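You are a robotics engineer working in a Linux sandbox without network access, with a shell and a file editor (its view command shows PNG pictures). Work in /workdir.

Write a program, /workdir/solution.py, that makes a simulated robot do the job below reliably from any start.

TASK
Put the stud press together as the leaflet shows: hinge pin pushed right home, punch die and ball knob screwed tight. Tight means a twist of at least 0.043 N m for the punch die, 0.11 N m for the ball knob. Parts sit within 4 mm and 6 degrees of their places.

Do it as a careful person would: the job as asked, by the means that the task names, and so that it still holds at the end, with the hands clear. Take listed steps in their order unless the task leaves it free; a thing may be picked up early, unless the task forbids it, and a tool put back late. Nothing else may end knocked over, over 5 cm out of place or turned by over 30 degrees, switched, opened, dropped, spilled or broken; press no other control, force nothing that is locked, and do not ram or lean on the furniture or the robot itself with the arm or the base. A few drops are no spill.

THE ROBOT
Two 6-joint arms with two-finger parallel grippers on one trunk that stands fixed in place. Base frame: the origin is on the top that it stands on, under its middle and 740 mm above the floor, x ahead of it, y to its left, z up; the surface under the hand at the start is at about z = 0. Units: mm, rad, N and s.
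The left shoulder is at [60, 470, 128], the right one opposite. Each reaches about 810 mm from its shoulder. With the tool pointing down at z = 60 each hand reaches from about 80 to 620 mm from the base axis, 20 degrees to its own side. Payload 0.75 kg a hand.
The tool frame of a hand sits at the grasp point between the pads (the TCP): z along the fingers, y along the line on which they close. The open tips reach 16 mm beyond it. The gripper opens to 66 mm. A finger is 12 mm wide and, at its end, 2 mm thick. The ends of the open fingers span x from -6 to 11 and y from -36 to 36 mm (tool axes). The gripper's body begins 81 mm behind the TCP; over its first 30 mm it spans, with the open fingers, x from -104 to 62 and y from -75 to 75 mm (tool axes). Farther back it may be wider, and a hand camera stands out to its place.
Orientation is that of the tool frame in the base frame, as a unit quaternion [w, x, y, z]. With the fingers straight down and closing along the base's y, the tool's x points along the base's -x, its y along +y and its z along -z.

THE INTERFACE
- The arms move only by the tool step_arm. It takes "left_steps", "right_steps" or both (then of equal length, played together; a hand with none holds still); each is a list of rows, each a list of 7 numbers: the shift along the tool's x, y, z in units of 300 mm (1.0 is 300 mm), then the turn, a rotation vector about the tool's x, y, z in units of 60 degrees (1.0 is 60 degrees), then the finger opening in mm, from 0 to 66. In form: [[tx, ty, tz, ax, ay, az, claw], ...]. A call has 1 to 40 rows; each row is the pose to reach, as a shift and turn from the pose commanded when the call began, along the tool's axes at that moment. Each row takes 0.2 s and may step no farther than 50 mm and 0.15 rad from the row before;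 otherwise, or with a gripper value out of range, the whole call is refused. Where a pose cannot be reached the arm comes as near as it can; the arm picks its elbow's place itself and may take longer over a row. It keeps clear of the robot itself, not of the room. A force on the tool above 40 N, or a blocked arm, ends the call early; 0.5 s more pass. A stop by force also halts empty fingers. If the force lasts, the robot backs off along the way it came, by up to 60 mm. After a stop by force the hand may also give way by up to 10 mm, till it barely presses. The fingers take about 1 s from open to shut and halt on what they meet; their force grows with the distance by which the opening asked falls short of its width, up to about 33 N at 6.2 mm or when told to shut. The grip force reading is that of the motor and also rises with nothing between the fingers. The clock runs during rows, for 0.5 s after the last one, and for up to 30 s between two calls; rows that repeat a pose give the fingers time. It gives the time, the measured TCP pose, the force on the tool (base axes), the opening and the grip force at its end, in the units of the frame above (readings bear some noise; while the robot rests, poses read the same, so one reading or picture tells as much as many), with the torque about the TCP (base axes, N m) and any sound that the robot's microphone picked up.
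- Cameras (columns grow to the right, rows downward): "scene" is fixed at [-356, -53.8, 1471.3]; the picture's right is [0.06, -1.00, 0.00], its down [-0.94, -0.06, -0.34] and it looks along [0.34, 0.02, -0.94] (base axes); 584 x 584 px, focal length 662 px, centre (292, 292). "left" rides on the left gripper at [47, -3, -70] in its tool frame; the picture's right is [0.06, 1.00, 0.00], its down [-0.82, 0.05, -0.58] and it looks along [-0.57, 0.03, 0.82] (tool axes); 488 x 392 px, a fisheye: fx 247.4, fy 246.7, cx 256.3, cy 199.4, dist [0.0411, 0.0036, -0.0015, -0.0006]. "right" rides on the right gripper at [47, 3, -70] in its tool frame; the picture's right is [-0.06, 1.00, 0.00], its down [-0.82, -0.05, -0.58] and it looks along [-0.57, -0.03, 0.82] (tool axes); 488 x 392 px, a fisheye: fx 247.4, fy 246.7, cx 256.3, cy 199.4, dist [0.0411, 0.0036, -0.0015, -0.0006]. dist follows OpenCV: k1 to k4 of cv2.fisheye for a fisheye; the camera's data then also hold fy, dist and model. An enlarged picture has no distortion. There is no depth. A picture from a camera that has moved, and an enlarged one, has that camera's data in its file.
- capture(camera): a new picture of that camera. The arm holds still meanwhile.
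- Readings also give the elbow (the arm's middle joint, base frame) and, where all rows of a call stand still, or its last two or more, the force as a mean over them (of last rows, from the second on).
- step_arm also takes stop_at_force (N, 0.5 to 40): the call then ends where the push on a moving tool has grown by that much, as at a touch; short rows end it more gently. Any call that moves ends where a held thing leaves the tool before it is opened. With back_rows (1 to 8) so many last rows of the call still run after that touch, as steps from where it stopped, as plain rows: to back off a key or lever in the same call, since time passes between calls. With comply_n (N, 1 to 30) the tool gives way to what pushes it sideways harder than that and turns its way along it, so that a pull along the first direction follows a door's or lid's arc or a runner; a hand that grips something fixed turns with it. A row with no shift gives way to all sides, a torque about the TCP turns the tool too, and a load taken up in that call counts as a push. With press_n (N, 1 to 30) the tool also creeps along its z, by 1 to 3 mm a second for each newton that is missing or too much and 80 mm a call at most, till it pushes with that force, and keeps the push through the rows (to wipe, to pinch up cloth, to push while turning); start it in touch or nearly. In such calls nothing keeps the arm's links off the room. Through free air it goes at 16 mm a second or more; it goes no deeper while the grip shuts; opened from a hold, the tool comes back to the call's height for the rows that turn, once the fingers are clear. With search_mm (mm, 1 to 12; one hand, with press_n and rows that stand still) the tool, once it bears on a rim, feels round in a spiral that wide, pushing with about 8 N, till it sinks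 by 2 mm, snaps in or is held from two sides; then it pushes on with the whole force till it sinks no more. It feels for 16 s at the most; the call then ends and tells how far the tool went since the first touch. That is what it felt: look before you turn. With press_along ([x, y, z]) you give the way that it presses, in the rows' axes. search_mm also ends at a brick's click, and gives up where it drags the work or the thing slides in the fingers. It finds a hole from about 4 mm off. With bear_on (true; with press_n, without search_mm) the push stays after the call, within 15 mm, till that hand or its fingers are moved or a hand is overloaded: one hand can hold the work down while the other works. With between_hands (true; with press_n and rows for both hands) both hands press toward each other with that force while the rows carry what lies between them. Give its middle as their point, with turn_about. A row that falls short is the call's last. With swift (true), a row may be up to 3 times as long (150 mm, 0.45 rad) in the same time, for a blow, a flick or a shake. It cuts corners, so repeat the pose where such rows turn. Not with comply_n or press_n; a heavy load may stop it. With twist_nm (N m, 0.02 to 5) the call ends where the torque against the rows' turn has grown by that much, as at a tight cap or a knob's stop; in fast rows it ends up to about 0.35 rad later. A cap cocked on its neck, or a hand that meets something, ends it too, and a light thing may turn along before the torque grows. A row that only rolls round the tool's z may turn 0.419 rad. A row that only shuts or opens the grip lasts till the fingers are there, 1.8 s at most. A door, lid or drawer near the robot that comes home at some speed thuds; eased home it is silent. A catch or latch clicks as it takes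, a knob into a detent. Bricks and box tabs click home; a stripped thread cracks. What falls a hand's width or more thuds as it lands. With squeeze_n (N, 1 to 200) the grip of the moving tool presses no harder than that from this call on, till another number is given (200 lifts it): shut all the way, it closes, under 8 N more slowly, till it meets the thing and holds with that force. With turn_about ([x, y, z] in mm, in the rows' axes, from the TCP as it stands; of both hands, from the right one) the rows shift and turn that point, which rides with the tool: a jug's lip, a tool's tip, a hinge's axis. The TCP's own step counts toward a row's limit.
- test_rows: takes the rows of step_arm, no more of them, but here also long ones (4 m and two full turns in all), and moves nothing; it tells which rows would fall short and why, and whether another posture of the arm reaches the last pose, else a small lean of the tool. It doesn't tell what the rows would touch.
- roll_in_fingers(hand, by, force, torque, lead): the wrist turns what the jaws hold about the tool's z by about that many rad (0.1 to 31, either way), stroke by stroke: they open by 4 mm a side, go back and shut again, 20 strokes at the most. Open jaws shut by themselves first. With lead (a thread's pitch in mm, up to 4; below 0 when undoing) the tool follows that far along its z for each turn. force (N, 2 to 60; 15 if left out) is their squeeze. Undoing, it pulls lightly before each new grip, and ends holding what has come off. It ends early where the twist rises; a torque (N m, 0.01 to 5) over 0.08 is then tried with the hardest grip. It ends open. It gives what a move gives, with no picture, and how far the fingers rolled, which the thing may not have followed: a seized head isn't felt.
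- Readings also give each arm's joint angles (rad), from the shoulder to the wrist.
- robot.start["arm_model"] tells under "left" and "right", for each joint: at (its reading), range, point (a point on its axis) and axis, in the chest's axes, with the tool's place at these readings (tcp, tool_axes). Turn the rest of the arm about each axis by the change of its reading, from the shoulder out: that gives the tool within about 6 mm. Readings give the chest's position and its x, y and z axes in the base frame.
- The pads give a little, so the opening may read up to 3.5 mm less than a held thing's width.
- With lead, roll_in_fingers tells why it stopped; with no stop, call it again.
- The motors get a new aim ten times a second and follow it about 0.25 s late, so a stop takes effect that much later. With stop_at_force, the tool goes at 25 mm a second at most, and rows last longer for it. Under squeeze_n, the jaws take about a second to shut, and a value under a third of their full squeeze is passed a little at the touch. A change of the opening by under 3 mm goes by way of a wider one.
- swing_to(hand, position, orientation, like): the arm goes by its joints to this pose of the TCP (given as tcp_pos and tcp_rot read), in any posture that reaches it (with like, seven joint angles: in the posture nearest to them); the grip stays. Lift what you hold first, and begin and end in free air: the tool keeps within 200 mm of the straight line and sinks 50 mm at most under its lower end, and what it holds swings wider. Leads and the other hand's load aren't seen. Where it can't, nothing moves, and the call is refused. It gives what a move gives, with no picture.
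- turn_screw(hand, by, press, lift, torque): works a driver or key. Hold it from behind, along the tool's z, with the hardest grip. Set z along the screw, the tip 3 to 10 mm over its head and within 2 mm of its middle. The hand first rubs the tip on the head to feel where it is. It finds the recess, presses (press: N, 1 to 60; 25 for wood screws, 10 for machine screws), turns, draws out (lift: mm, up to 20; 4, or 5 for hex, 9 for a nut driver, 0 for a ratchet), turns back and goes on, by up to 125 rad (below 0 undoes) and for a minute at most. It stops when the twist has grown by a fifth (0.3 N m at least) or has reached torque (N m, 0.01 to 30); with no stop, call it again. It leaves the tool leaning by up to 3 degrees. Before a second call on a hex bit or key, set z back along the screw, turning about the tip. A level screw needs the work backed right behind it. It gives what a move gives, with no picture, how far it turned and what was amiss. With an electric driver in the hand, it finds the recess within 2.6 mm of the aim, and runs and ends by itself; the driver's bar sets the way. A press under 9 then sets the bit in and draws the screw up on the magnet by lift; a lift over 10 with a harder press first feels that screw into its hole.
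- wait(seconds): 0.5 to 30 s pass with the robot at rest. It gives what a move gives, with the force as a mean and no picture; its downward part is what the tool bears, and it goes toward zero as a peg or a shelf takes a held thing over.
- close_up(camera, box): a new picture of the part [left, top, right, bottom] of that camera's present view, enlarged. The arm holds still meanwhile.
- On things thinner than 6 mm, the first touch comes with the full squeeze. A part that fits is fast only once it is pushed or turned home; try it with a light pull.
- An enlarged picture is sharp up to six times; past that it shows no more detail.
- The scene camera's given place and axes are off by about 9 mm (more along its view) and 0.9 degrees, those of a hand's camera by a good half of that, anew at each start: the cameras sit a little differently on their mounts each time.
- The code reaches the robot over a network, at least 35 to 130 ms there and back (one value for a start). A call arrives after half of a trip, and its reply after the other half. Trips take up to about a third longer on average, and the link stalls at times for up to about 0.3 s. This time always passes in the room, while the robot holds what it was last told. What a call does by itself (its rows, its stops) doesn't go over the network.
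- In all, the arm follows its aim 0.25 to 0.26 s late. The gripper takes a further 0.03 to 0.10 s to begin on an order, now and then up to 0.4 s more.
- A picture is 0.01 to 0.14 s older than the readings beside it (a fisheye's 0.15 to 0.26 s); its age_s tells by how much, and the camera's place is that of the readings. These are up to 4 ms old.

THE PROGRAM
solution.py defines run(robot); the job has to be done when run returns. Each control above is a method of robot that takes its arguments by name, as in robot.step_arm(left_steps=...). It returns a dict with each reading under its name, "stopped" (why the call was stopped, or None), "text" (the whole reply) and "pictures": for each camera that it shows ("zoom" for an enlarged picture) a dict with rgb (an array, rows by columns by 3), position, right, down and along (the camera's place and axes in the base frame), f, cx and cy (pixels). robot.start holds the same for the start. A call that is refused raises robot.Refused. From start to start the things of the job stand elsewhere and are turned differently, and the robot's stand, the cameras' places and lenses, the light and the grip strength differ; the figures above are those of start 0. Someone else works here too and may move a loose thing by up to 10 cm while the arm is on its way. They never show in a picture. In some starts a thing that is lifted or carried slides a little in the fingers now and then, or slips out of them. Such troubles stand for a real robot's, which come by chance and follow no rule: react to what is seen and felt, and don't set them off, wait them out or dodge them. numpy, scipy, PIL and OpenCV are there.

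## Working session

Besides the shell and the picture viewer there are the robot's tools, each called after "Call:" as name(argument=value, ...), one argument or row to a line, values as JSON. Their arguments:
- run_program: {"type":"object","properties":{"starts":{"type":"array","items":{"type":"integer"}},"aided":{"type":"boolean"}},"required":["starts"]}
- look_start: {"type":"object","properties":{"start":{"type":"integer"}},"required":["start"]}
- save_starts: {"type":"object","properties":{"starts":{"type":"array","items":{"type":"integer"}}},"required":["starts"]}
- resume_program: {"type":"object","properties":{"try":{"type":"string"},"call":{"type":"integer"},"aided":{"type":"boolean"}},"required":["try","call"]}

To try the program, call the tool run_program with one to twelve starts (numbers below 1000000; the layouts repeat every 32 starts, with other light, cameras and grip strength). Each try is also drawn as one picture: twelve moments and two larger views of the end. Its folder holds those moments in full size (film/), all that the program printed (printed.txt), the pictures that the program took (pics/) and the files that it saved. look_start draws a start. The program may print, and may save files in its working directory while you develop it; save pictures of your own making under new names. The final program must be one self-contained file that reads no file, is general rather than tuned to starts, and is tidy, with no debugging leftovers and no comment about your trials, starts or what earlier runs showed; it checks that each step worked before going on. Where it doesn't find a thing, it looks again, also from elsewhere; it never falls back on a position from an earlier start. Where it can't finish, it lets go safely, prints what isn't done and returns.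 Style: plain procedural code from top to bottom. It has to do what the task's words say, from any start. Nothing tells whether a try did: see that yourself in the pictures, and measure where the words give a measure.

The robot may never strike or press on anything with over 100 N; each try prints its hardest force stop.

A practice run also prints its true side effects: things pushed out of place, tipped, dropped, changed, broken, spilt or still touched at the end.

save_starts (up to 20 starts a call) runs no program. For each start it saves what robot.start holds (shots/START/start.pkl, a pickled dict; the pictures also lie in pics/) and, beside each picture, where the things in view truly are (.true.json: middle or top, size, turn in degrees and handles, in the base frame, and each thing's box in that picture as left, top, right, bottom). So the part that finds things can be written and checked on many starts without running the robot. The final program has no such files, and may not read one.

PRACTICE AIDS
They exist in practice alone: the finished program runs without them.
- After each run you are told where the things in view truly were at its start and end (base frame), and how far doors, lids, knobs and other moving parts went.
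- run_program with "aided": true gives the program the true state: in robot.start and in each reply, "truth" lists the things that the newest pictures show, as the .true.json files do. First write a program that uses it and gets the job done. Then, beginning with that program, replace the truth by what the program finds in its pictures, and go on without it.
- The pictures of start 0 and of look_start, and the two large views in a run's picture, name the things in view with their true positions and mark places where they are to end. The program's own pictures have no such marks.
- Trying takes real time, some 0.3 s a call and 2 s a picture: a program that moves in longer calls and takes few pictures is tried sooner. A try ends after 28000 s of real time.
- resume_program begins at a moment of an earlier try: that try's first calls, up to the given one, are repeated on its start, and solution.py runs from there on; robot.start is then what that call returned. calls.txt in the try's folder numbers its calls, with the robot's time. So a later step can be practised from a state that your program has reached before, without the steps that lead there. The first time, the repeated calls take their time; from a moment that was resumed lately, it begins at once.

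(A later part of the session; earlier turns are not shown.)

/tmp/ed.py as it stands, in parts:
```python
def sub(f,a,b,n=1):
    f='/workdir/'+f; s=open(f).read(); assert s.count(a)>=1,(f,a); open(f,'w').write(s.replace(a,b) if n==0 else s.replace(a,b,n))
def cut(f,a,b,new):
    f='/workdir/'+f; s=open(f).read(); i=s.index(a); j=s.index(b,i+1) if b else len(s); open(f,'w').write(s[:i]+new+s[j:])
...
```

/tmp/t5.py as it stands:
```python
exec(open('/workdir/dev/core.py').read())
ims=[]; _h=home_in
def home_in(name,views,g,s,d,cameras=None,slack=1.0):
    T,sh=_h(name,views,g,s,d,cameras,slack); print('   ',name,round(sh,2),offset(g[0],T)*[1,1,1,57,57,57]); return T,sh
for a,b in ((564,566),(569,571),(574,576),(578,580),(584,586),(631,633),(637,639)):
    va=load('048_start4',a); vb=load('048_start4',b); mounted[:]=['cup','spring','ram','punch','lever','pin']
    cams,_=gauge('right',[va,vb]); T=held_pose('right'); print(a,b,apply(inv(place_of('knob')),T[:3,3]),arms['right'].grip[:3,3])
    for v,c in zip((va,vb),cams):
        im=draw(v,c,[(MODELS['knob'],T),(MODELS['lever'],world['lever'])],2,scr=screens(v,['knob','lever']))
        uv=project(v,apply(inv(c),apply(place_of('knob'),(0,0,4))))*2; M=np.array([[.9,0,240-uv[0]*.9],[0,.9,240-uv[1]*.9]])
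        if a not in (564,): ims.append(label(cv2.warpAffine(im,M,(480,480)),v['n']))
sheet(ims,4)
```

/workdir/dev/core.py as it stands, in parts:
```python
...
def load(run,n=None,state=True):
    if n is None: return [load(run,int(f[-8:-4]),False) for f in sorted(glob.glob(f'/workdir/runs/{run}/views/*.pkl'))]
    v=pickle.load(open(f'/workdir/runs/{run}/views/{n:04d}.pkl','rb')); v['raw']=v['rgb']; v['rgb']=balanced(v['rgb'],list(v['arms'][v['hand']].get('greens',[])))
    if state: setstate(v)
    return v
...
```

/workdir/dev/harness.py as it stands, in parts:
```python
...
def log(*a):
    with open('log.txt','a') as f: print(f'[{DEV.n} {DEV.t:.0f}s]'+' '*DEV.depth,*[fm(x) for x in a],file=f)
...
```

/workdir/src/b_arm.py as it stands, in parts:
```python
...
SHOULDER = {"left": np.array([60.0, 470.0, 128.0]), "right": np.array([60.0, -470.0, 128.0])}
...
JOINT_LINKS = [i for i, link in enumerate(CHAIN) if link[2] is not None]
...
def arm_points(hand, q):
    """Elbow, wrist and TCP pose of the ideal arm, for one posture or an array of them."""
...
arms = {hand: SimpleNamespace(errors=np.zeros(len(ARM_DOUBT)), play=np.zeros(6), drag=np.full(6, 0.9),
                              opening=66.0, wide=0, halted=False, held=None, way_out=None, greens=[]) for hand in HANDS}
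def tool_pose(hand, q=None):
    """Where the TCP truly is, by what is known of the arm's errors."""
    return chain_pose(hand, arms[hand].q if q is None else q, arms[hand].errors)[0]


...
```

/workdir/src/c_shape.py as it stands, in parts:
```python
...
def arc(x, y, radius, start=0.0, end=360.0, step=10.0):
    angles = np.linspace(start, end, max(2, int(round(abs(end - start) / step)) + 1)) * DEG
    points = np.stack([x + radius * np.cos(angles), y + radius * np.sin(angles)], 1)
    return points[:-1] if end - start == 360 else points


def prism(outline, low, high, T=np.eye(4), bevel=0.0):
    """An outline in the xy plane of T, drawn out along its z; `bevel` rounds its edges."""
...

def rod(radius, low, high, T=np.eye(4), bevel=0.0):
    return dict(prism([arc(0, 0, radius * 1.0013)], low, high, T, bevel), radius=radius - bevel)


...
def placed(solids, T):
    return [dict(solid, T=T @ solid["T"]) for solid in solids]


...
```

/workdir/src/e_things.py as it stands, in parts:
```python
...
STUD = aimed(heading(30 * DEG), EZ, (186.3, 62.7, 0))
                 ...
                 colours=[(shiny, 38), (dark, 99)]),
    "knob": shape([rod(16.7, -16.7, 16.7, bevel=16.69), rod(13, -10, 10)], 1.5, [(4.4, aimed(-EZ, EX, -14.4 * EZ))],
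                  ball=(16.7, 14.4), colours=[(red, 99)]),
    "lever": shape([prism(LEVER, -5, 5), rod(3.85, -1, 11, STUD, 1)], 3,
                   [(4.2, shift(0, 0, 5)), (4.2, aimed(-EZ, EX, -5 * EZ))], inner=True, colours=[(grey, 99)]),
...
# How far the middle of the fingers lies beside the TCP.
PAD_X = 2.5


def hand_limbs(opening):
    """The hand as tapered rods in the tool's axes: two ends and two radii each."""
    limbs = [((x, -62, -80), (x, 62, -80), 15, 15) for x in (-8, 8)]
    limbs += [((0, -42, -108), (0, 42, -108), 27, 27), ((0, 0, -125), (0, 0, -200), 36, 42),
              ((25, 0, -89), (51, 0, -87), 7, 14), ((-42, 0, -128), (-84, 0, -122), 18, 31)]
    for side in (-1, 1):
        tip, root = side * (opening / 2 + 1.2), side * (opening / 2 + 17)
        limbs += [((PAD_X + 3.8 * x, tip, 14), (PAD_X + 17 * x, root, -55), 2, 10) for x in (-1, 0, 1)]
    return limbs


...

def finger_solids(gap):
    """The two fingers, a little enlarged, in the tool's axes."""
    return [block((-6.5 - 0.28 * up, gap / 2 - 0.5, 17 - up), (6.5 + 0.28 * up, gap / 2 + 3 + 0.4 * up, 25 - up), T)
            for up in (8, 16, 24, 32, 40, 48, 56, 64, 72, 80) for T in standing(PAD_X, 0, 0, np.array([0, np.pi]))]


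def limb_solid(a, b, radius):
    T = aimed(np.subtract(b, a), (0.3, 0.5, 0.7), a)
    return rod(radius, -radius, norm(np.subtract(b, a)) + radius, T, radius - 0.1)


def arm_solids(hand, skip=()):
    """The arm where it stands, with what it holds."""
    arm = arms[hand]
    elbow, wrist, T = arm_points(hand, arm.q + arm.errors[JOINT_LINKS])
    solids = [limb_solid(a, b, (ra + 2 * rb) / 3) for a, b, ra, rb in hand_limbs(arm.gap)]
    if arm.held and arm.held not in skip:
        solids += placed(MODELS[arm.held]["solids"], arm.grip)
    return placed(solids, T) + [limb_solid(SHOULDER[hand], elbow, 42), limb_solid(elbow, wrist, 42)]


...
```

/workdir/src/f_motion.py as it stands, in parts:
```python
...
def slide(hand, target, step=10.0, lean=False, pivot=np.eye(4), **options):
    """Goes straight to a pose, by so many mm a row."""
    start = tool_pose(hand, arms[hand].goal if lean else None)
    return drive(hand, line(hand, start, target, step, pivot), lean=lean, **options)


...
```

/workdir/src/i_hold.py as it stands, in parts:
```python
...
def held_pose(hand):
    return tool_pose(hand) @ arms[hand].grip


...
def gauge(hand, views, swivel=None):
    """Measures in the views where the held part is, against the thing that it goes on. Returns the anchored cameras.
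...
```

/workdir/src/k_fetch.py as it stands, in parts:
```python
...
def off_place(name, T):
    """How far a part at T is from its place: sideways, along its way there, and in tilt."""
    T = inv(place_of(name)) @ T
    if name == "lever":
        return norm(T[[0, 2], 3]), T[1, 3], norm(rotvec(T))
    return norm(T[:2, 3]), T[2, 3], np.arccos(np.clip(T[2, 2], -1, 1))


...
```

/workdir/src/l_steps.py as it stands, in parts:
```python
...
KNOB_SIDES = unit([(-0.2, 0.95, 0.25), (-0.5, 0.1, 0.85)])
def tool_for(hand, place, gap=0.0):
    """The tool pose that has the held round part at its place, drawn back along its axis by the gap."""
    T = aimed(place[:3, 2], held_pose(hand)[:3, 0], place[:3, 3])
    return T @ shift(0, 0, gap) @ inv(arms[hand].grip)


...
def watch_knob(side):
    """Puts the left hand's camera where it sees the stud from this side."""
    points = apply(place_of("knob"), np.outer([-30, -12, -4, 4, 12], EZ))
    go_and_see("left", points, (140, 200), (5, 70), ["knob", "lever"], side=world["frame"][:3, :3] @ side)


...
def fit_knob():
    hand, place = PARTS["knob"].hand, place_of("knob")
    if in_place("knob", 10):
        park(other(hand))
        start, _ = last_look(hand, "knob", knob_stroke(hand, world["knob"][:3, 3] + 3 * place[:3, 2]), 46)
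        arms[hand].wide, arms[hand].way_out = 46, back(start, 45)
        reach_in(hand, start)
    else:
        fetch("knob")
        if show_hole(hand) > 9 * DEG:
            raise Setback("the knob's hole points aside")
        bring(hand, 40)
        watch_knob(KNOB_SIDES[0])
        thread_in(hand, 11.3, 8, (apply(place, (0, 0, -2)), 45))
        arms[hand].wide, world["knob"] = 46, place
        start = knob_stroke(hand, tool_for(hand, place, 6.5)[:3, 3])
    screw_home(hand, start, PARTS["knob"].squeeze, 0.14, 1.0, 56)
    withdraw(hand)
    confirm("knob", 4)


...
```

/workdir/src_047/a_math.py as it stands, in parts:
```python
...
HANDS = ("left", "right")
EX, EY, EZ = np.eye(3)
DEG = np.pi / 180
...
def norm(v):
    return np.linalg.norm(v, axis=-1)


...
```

View /tmp/m.png

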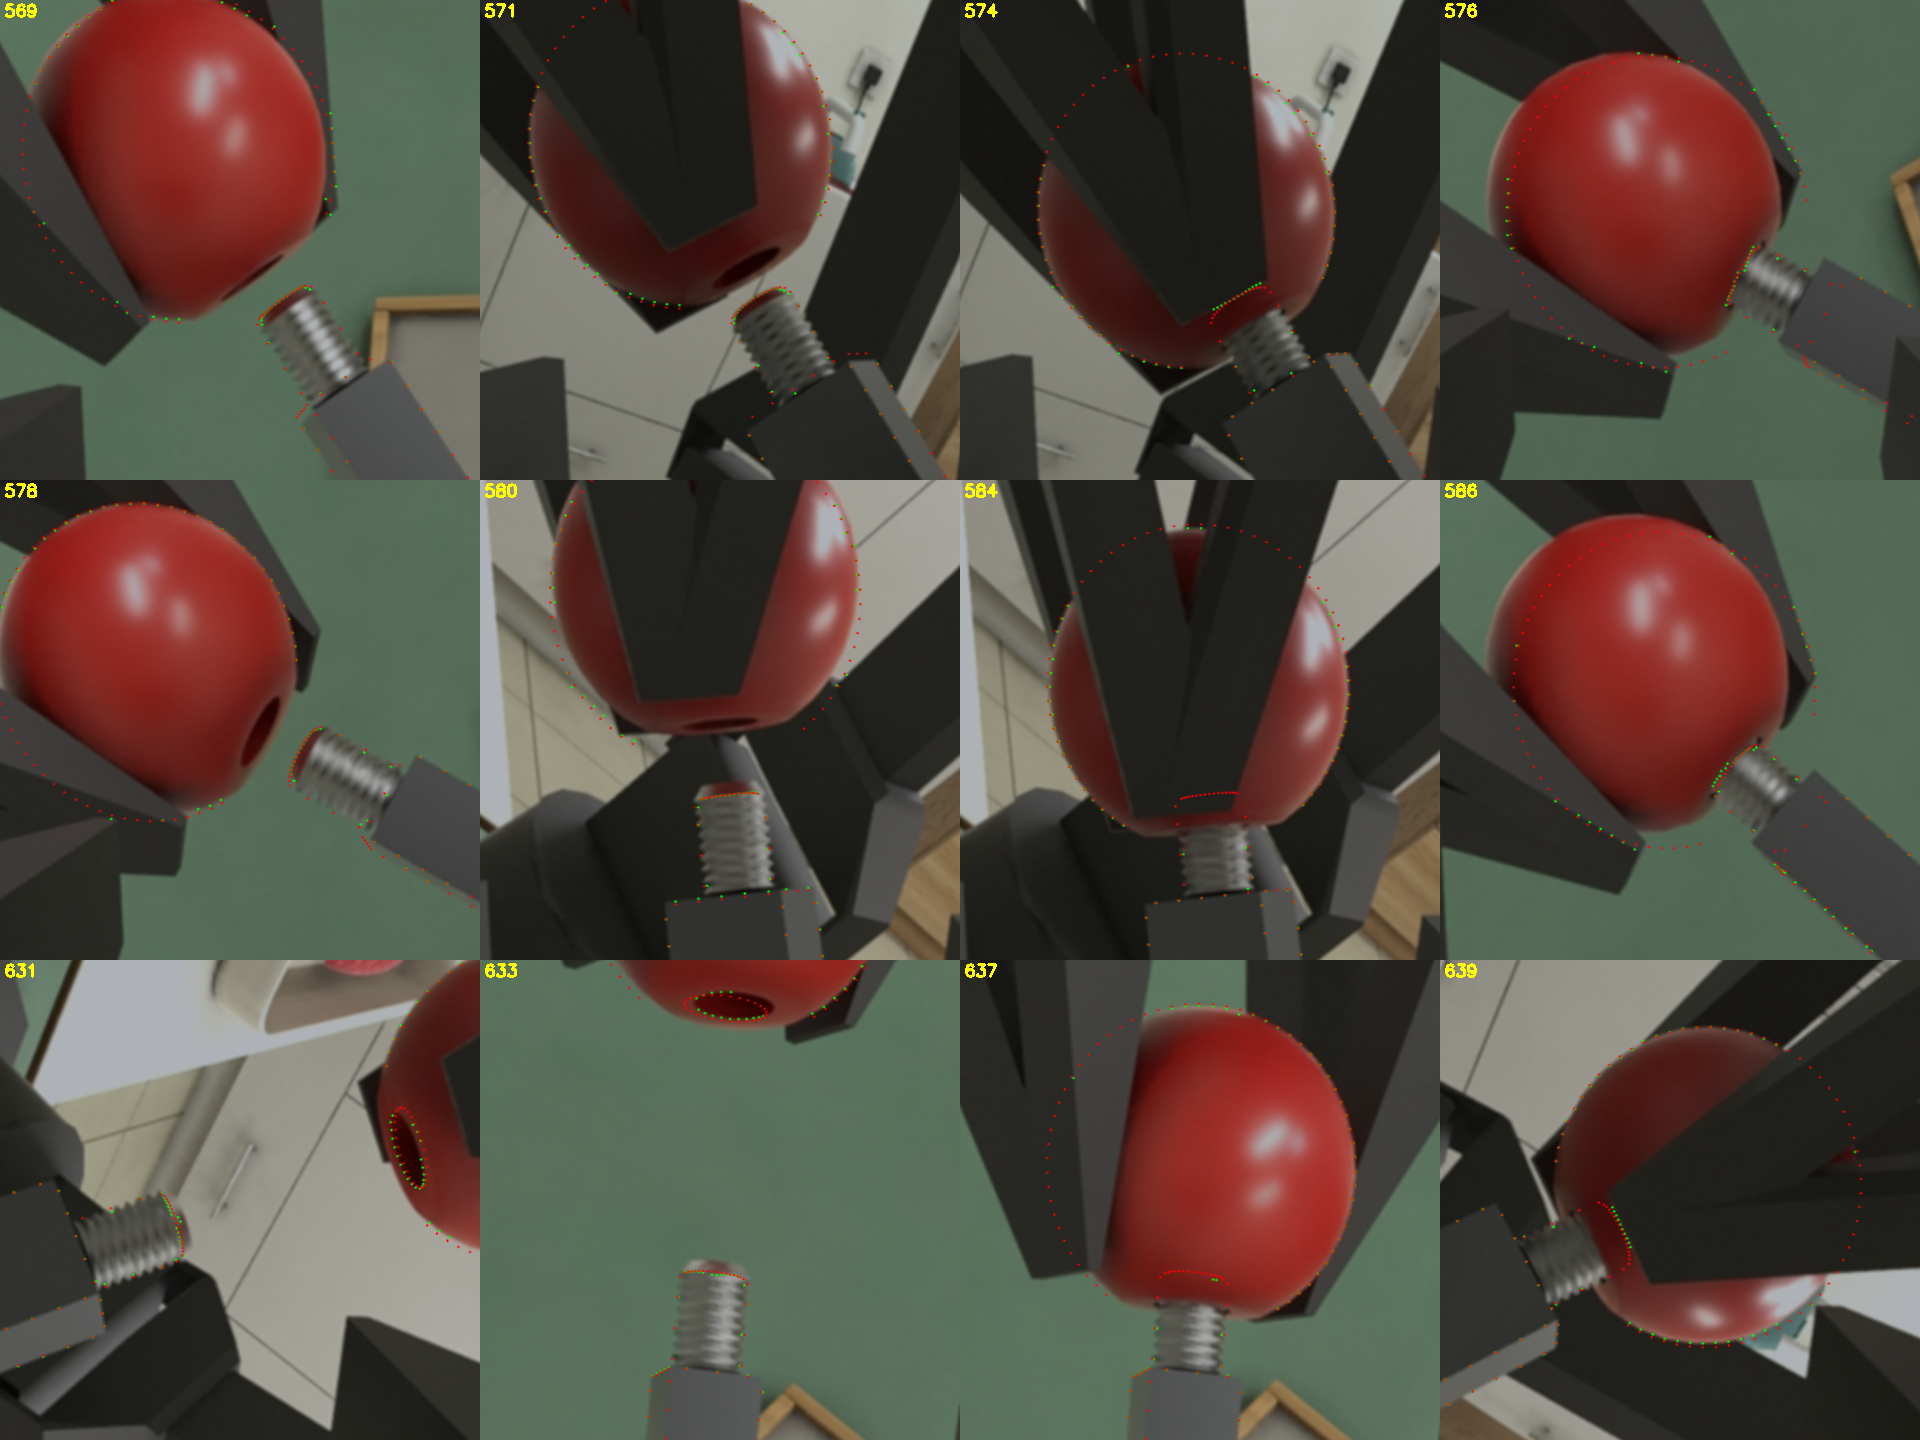

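```bash
cd /workdir && cat > /tmp/e5.py <<'EOF'
import sys; sys.path.insert(0,'/workdir/dev')
from ed import *
cut('src/e_things.py','def hand_limbs(','def finger_solids(','''# The hand's body as tapered rods in the tool's axes: two ends and two radii each.
BODY = [((-8, -62, -80), (-8, 62, -80), 15, 15), ((8, -62, -80), (8, 62, -80), 15, 15),
        ((0, -42, -108), (0, 42, -108), 27, 27), ((0, 0, -125), (0, 0, -200), 36, 42),
        ((25, 0, -89), (51, 0, -87), 7, 14), ((-42, 0, -128), (-84, 0, -122), 18, 31)]


def hand_balls(opening):
    """Balls that fill the hand, in the tool's axes: middle and radius."""
    fingers = [((PAD_X + 3.8 * x, side * (opening / 2 + 1.2), 14), (PAD_X + 17 * x, side * (opening / 2 + 17), -55), 2, 10)
               for side in (-1, 1) for x in (-1, 0, 1)]
    balls = []
    for a, b, ra, rb in BODY + fingers:
        count = int(norm(np.subtract(a, b)) / (0.6 * (ra + rb))) + 2
        balls.append(np.linspace((*a, ra), (*b, rb), count))
    return np.vstack(balls)


''')
sub('src/e_things.py','PAD_X = 2.5\n\n\n','PAD_X = 2.5\n\n')
sub('src/e_things.py','return rod(radius, -radius, norm(np.subtract(b, a)) + radius, T, radius - 0.1)','return rod(radius, -0.85 * radius, norm(np.subtract(b, a)) + 0.85 * radius, T, 0.3 * radius)')
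sub('src/e_things.py','solids = [limb_solid(a, b, (ra + 2 * rb) / 3) for a, b, ra, rb in hand_limbs(arm.gap)]','solids = [limb_solid(a, b, (ra + 2 * rb) / 3) for a, b, ra, rb in BODY] + finger_solids(arm.gap)')
sub('src/e_things.py','''    elbow, wrist, T = arm_points(hand, arm.q + arm.errors[JOINT_LINKS])
    solids = [limb''','''    elbow, wrist, _ = arm_points(hand, arm.q + arm.errors[JOINT_LINKS])
    solids = [limb''')
sub('src/e_things.py','return placed(solids, T) + [limb_solid(SHOULDER','return placed(solids, tool_pose(hand)) + [limb_solid(SHOULDER')
sub('src/e_things.py','rod(13, -10, 10)], 1.5, [(4.4','rod(13, -10, 10), rod(8, -14, 14)], 1.5,\n                  [(4.4')
sub('src/e_things.py','''-14.4 * EZ))],
                  ball=''','''-14.4 * EZ))], ball=''')
sub('src/e_things.py','''rod(3.85, -1, 11, STUD, 1)], 3,''','''rod(3.85, -1, 11, STUD, 1, 30)], 1.5,''')
sub('src/c_shape.py','''def rod(radius, low, high, T=np.eye(4), bevel=0.0):
    return dict(prism([arc(0, 0, radius * 1.0013)], low''','''def rod(radius, low, high, T=np.eye(4), bevel=0.0, step=10):
    return dict(prism([arc(0, 0, radius * (1 + (step * DEG) ** 2 / 24), step=step)], low''')
EOF
python3 /tmp/e5.py && python3 /tmp/t5.py
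```

```text
    lever 0.89 [ 1.1  -0.69  1.13  0.    0.07 -0.  ]
    lever 0.63 [ 1.09 -0.56  1.51  0.04 -0.11 -0.15]
    knob 0.62 [-0.74  3.59  3.08 -0.02  0.03  0.02]
    knob 0.62 [-0.8   3.86  3.26 -0.9  -0.26  0.53]
564 566 [-2.28 -5.09 40.26] [-1.77 -2.77  4.88]
    lever 0.64 [ 1.17 -0.95  1.55  0.07 -0.12 -0.14]
    lever 0.93 [ 1.37 -0.83  0.86 -0.03  0.06 -0.03]
    knob 0.73 [ 2.23  1.57  1.22 -0.    0.   -0.  ]
    knob 0.75 [ 2.24  1.63  1.25 -0.01  0.01 -0.  ]
569 571 [-1.9  -1.88 15.3 ] [-1.46 -3.19  4.15]
    lever 0.96 [ 0.74 -0.56  0.89 -0.04  0.06 -0.02]
    lever 0.83 [-0.67 -0.57  0.75  0.   -0.01 -0.07]
    knob 0.79 [ 1.3  -0.75  0.43  0.   -0.   -0.  ]
574 576 [-0.01 -0.02  7.09] [-1.06 -2.92  3.67]
    lever 0.62 [-0.14 -1.15  1.97 -0.   -0.03 -0.09]
    lever 0.83 [ 1.38 -0.85  1.24 -0.18 -0.12 -0.11]
    knob 0.62 [ 0.27 -0.01 -0.77 -0.    0.   -0.  ]
    knob 0.66 [ 0.5  -0.22 -0.48  0.02 -0.09 -0.01]
578 580 [-0.06 -0.27 16.88] [-0.83 -2.49  5.35]
    lever 0.84 [ 0.79 -0.54  0.85 -0.14 -0.04 -0.09]
    lever 0.83 [ 0.56 -1.79 -0.53 -0.08  0.13 -0.13]
    knob 0.86 [ 0.76 -0.77  1.04 -0.    0.    0.  ]
584 586 [0.38 0.05 7.37] [-0.73 -2.41  3.02]
    lever 0.9 [ 1.68  0.22  0.74 -0.06  0.07 -0.02]
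    lever 0.65 [ 1.1  -0.3   1.79  0.03 -0.07 -0.01]
    knob 0.58 [-1.32  3.71  0.16 -0.02 -0.    0.01]
    knob 0.59 [-1.33  3.8   0.2  -0.2   0.09  0.21]
631 633 [-1.63 -1.62 37.65] [-1.06 -2.86  5.2 ]
    lever 0.65 [ 0.66  0.4   1.8  -0.03 -0.05  0.01]
    lever 0.92 [ 0.88  0.63  0.69 -0.05  0.09 -0.  ]
    knob 0.85 [ 1.01 -0.49  0.05  0.   -0.   -0.  ]
637 639 [-0.25 -0.19  7.08] [-0.09 -1.99  3.7 ]
```

View /tmp/m.png

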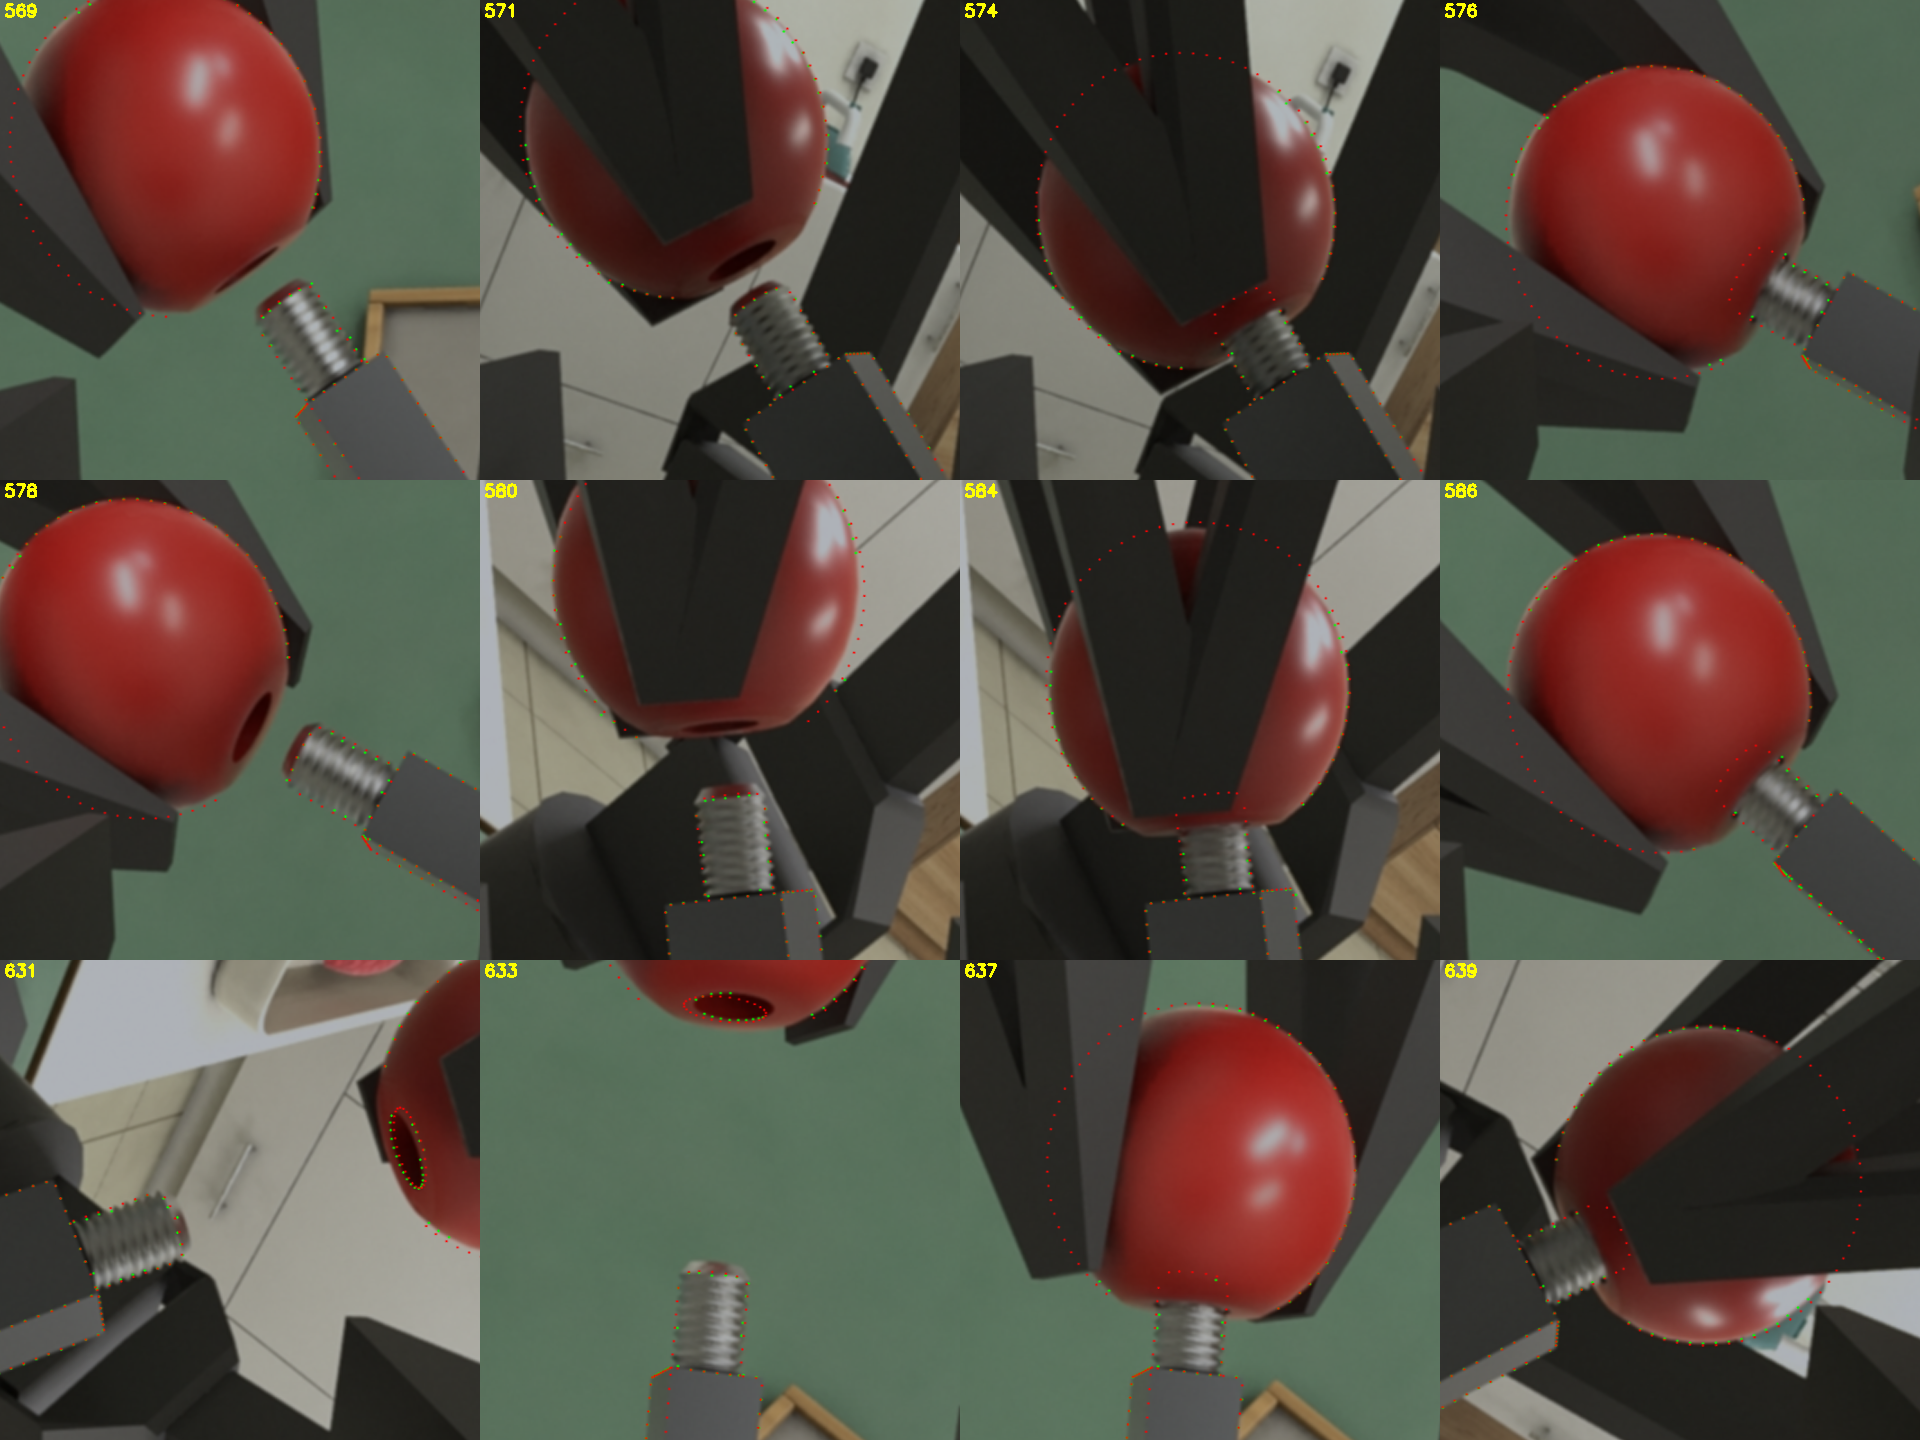

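```bash
cd /workdir && python3 - <<'EOF'
import sys; sys.path.insert(0,'/workdir/dev')
from ed import *
sub('src/e_things.py','rod(3.85, -1, 11, STUD, 1, 30)','rod(3.85, -1, 12, STUD, 1, 30)')
sub('src/e_things.py','rod(16.7, -16.7, 16.7, bevel=16.69)','rod(16.6, -16.6, 16.6, bevel=16.59)')
sub('src/e_things.py','ball=(16.7, 14.4)','ball=(16.6, 14.4)')
sub('src/l_steps.py','''        watch_knob(KNOB_SIDES[0])
''','''        slide(hand, tool_for(hand, place, 21), 5)
        watch_knob(KNOB_SIDES[0])
''')
EOF
cat > /tmp/t6.py <<'EOF'
exec(open('/workdir/dev/core.py').read())
import re
_h=home_in; rec=[]
def home_in(name,views,g,s,d,cameras=None,slack=1.0):
    T,sh=_h(name,views,g,s,d,cameras,slack); rec.append((name,sh)); return T,sh
for s in sys.argv[1:]:
    run=f'047_start{s}'; last=None; sure={}; cnt={}
    for l in open(f'runs/{run}/log.txt'):
        m=re.search(r'fit (\w+) \[([\d, ]+)\] ([\d.]+)',l)
        if m and m[1]!='frame': last=(m[1],[int(x) for x in m[2].split(',')],float(m[3]))
        if ' take [' in l: sure.clear(); cnt.clear()
        m=re.search(r'gauge (\w+) aside ([\d.]+) gap ([-\d.]+) tilt ([\d.]+)',l)
        if m and m[1]!='knob':
            name=m[1]; cnt[name]=cnt.get(name,0)+1
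            if cnt[name]>4: continue
            V=[load(run,n) for n in last[1]]; h=[h for h in HANDS if arms[h].held==name][0]; a=arms[h]
            a.sure_grip=sure.get(name,a.grip); rec.clear()
            try: an=gauge(h,V)
            except Setback as e: print(s,name,last,e); continue
            sure[name]=a.sure_grip; o=off_place(name,held_pose(h))
            print(s,name,last[1],'share',last[2],'->',[round(float(x[1]),2) for x in rec if x[0]==name],'anch',[round(float(x[1]),2) for x in rec if x[0]!=name],an[1],'| old',m[2],m[3],m[4],'new %.1f %.1f %.1f'%(o[0],o[1],o[2]/DEG))
EOF
(python3 /tmp/t6.py 1 6 10 > /tmp/o1 &  python3 /tmp/t6.py 13 12 9 > /tmp/o2; wait); cat /tmp/o1 /tmp/o2
```

```text
1 cup [166, 167] share 0.6 -> [0.68, 0.66] anch [0.67, 0.69] [0.15, 0.15] | old 1.9 24.5 0.3 new 1.9 24.5 0.4
1 spring [197, 198] share 0.53 -> [0.73, 0.68] anch [0.64, 0.47] [0.15, 1.5] | old 2.2 19.6 0.9 new 1.8 19.2 0.4
1 ram [228, 229] share 0.91 -> [0.9] anch [0.71, 0.78] [0.15, 0.15] | old 2.3 108.6 0.8 new 2.3 108.6 0.8
1 ram [235, 236] share 0.83 -> [0.83] anch [0.72, 0.75] [0.15, 0.15] | old 1.1 92.6 1.4 new 1.1 92.6 1.4
1 ram [245, 246] share 0.86 -> [0.84] anch [0.7, 0.75] [0.15, 0.15] | old 2.6 63.7 0.4 new 2.6 63.7 0.4
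1 ram [248, 249] share 0.8 -> [0.82] anch [0.64, 0.75] [0.15, 0.15] | old 0.4 58.2 0.3 new 1.1 59.7 1.0
1 punch [286] share 0.9 -> [0.9] anch [0.73] [0.15] | old 0.8 -127.4 0.9 new 0.9 -127.3 0.7
1 punch [305, 306] share 0.46 -> [0.6, 0.58] anch [0.45, 0.82] [1.5, 0.15] | old 3.9 16.9 2.7 new 3.9 16.5 3.6
1 punch [312, 313] share 0.45 -> [0.58, 0.58] anch [0.45, 0.84] [1.5, 0.15] | old 0.6 13.5 0.0 new 0.2 13.1 1.3
1 lever [401, 403] share 0.81 -> [0.87] anch [0.71, 0.64] [0.15, 0.15] | old 2.8 26.8 2.1 new 3.1 26.9 2.0
1 lever [418] share 0.89 -> [0.97] anch [0.52] [0.15] | old 1.1 -1.2 2.5 new 0.9 -0.9 2.6
1 pin [423] share 0.98 -> [0.98] anch [0.61] [0.15] | old 2.1 53.7 0.3 new 2.3 53.5 0.4
1 pin [429] share 0.86 -> [0.89] anch [0.55] [0.15] | old 3.8 38.6 1.1 new 3.8 38.6 1.1
1 pin [435] share 0.8 -> [0.78] anch [0.64] [0.15] | old 10.4 44.7 8.0 new 0.7 44.0 0.8
1 pin [440] share 0.79 -> [0.83] anch [0.55] [0.15] | old 1.5 41.6 1.6 new 4.2 42.0 1.7
6 cup [103, 104] share 0.64 -> [0.7, 0.74] anch [0.67, 0.67] [0.15, 0.15] | old 1.2 25.0 1.7 new 1.2 25.0 1.6
6 spring [129, 130] share 0.58 -> [0.65, 0.65] anch [0.75, 0.52] [0.15, 0.15] | old 1.9 16.8 0.6 new 1.7 16.8 0.4
6 ram [160, 161] share 0.67 -> [0.67, 0.67] anch [0.78, 0.73] [0.15, 0.15] | old 0.5 105.5 1.0 new 0.5 105.5 1.0
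6 ram [170, 171] share 0.87 -> [0.8] anch [0.71, 0.73] [0.15, 0.15] | old 0.8 61.5 0.4 new 0.9 60.6 0.2
6 punch [202] share 0.86 -> [0.84] anch [0.91] [0.15] | old 1.5 -125.6 0.9 new 1.5 -125.5 0.7
6 punch [226, 227] share 0.38 -> [0.54, 0.55] anch [0.47, 0.77] [1.5, 0.15] | old 2.2 15.5 1.4 new 2.0 15.0 2.0
6 lever [336, 338] share 0.83 -> [0.69, 0.86] anch [0.71, 0.72] [0.15, 0.15] | old 6.4 24.3 2.2 new 6.6 24.2 2.7
6 lever [357] share 0.92 -> [0.95] anch [0.65] [0.15] | old 0.4 -0.7 2.2 new 0.5 -0.6 2.1
6 pin [364] share 0.78 -> [0.69, 0.78] anch [0.77] [0.15] | old 2.8 57.4 0.7 new 2.4 56.2 0.1
6 pin [370] share 0.8 -> [0.69, 0.75] anch [0.8] [0.15] | old 1.2 40.6 3.2 new 2.2 40.3 0.8
6 pin [376] share 0.74 -> [0.79] anch [0.86] [0.15] | old 1.0 45.0 1.3 new 2.1 43.6 1.4
6 pin [384] share 0.79 -> [0.68, 0.74] anch [0.81] [0.15] | old 2.7 41.0 1.6 new 6.1 40.3 1.6
10 cup [95, 96] share 0.68 -> [0.8] anch [0.67, 0.67] [0.15, 0.15] | old 2.7 27.5 0.4 new 2.7 27.6 0.4
10 cup [102, 103] share 0.64 -> [0.75, 0.75] anch [0.61, 0.67] [0.15, 0.15] | old 0.7 18.9 0.6 new 0.7 18.9 0.5
10 spring [134, 135] share 0.47 -> [0.63, 0.61] anch [0.64, 0.56] [0.15, 0.15] | old 1.9 14.5 0.1 new 1.9 14.5 0.2
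10 ram [164, 165] share 0.86 -> [0.86] anch [0.8, 0.73] [0.15, 0.15] | old 5.5 107.0 0.5 new 5.5 107.1 0.5
10 ram [171, 172] share 0.87 -> [0.87] anch [0.81, 0.7] [0.15, 0.15] | old 3.7 93.0 1.7 new 3.7 93.0 1.7
10 ram [181, 182] share 0.75 -> [0.74, 0.75] anch [0.75, 0.71] [0.15, 0.15] | old 0.7 63.3 0.3 new 0.7 63.3 0.3
10 ram [187, 188] share 0.68 -> [0.69, 0.7] anch [0.71, 0.71] [0.15, 0.15] | old 2.4 58.4 0.2 new 2.3 58.4 0.2
10 punch [355] share 0.78 -> [0.78] anch [0.74] [0.15] | old 2.2 -126.5 0.8 new 2.2 -126.5 0.8
10 punch [381, 382] share 0.37 -> [0.6, 0.6] anch [0.5, 0.77] [1.5, 1.5] | old 2.9 15.2 0.4 new 2.5 16.0 0.8
10 punch [388, 389] share 0.37 -> [0.52, 0.52] anch [0.55, 0.72] [0.15, 1.5] | old 1.0 12.8 0.8 new 1.4 12.7 1.5
10 lever [516, 518] share 0.72 -> [0.78] anch [0.58, 0.65] [0.15, 0.15] | old 2.5 24.6 2.5 new 2.5 24.7 2.4
10 lever [526] share 0.8 -> [0.94] anch [0.67] [0.15] | old 6.0 31.2 2.5 new 5.9 31.1 2.5
10 lever ('lever', [543], 0.42) the lever cannot be made out in the fingers
10 lever [549] share 0.77 -> [0.6, 0.66] anch [0.29] [1.5] | old 37.8 29.7 12.4 new 26.2 30.8 16.2
10 lever [629, 631] share 0.79 -> [0.9] anch [0.73, 0.79] [0.15, 0.15] | old 1.3 25.7 2.4 new 1.3 25.7 2.4
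10 lever [651] share 0.86 -> [0.94] anch [0.61] [0.15] | old 0.5 -0.9 2.2 new 0.6 -0.9 2.2
10 pin [658] share 0.82 -> [0.82] anch [0.61] [0.15] | old 1.6 52.8 0.9 new 1.6 52.8 0.9
10 pin [662] share 0.78 -> [0.77] anch [0.75] [0.15] | old 2.0 37.3 1.1 new 1.9 37.3 1.0
13 cup [114, 115] share 0.7 -> [0.72, 0.71] anch [0.69, 0.5] [0.15, 0.15] | old 1.6 26.1 0.7 new 1.5 26.1 1.0
13 spring [146, 147] share 0.53 -> [0.61, 0.62] anch [0.57, 0.57] [0.15, 0.15] | old 2.4 14.6 0.5 new 3.1 14.3 0.3
13 ram [178, 179] share 0.65 -> [0.65, 0.65] anch [0.85, 0.7] [0.15, 0.15] | old 4.4 107.3 1.3 new 4.4 107.3 1.3
13 ram [185, 186] share 0.62 -> [0.54, 0.62] anch [0.84, 0.69] [0.15, 0.15] | old 3.2 96.4 1.4 new 3.1 96.4 1.4
13 ram [194, 195] share 0.62 -> [0.77] anch [0.89, 0.77] [0.15, 0.15] | old 1.5 87.2 1.0 new 2.6 86.5 0.5
13 ram [201, 202] share 0.63 -> [0.58, 0.61] anch [0.85, 0.71] [0.15, 0.15] | old 3.1 95.5 1.3 new 4.4 88.1 2.0
13 punch [301] share 0.54 -> [0.27, 0.44] anch [0.83] [0.15] | old 1.6 -123.0 20.3 new 1.4 -122.6 5.3
12 cup [111, 112] share 0.64 -> [0.69, 0.7] anch [0.65, 0.72] [0.15, 0.15] | old 0.5 25.8 0.3 new 0.6 25.8 0.7
12 spring [142, 143] share 0.59 -> [0.59, 0.63] anch [0.92, 0.54] [0.15, 0.15] | old 1.0 17.0 1.0 new 1.2 17.2 0.9
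12 ram [170, 171] share 0.87 -> [0.61, 0.87] anch [0.88, 0.72] [0.15, 0.15] | old 3.5 103.1 2.5 new 3.5 103.1 2.5
12 ram [177, 178] share 0.83 -> [0.82] anch [0.72, 0.73] [0.15, 0.15] | old 3.4 91.2 0.2 new 3.4 91.4 0.2
12 ram [187, 188] share 0.78 -> [0.79] anch [0.63, 0.71] [0.15, 0.15] | old 1.5 63.2 0.2 new 1.5 63.2 0.1
12 punch [220] share 0.78 -> [0.77] anch [0.86] [0.15] | old 1.5 -125.4 0.2 new 1.5 -125.4 0.2
12 punch [246, 247] share 0.47 -> [0.58, 0.58] anch [0.63, 0.84] [0.15, 0.15] | old 0.0 20.1 0.7 new 0.1 20.3 0.6
12 lever [386, 388] share 0.79 -> [0.85] anch [0.54, 0.58] [0.15, 0.15] | old 1.6 26.2 2.4 new 1.6 26.2 2.4
12 lever [404] share 0.93 -> [0.97] anch [0.58] [0.15] | old 2.6 -0.2 2.8 new 2.7 -0.2 2.7
12 lever [410] share 0.91 -> [0.97] anch [0.61] [0.15] | old 0.7 0.1 3.0 new 1.0 0.1 2.3
12 pin [415] share 0.86 -> [0.79] anch [0.58] [0.15] | old 1.9 54.9 4.6 new 2.3 57.6 0.2
12 pin [419] share 0.89 -> [0.89] anch [0.54] [0.15] | old 1.6 44.2 0.6 new 1.6 44.2 0.7
12 pin [427] share 0.95 -> [0.9] anch [0.64] [0.15] | old 0.2 36.7 0.3 new 0.2 36.6 0.2
12 pin [433] share 0.91 -> [0.86] anch [0.74] [0.15] | old 0.2 36.5 0.2 new 0.4 36.5 0.5
9 cup [110, 111] share 0.66 -> [0.76] anch [0.66, 0.68] [0.15, 0.15] | old 2.8 26.3 0.7 new 2.8 26.3 0.8
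9 cup [116, 117] share 0.63 -> [0.73, 0.74] anch [0.66, 0.67] [0.15, 0.15] | old 0.6 19.4 0.5 new 0.6 19.3 0.3
9 spring [144, 145] share 0.69 -> [0.65, 0.65] anch [0.67, 0.68] [0.15, 0.15] | old 0.9 15.8 0.2 new 0.9 15.7 0.4
9 ram [168, 169] share 0.96 -> [0.96] anch [0.83, 0.73] [0.15, 0.15] | old 0.7 110.5 0.8 new 0.7 110.5 0.8
9 ram [178, 179] share 0.93 -> [0.93] anch [0.73, 0.74] [0.15, 0.15] | old 0.9 63.0 0.3 new 0.9 63.0 0.2
9 punch [217] share 0.87 -> [0.87] anch [0.92] [0.15] | old 2.2 -122.8 0.1 new 2.2 -122.9 0.1
9 punch [248] share 0.5 -> [0.53, 0.57] anch [1.0] [0.15] | old 0.5 -126.2 15.1 new 1.5 -127.3 2.2
```

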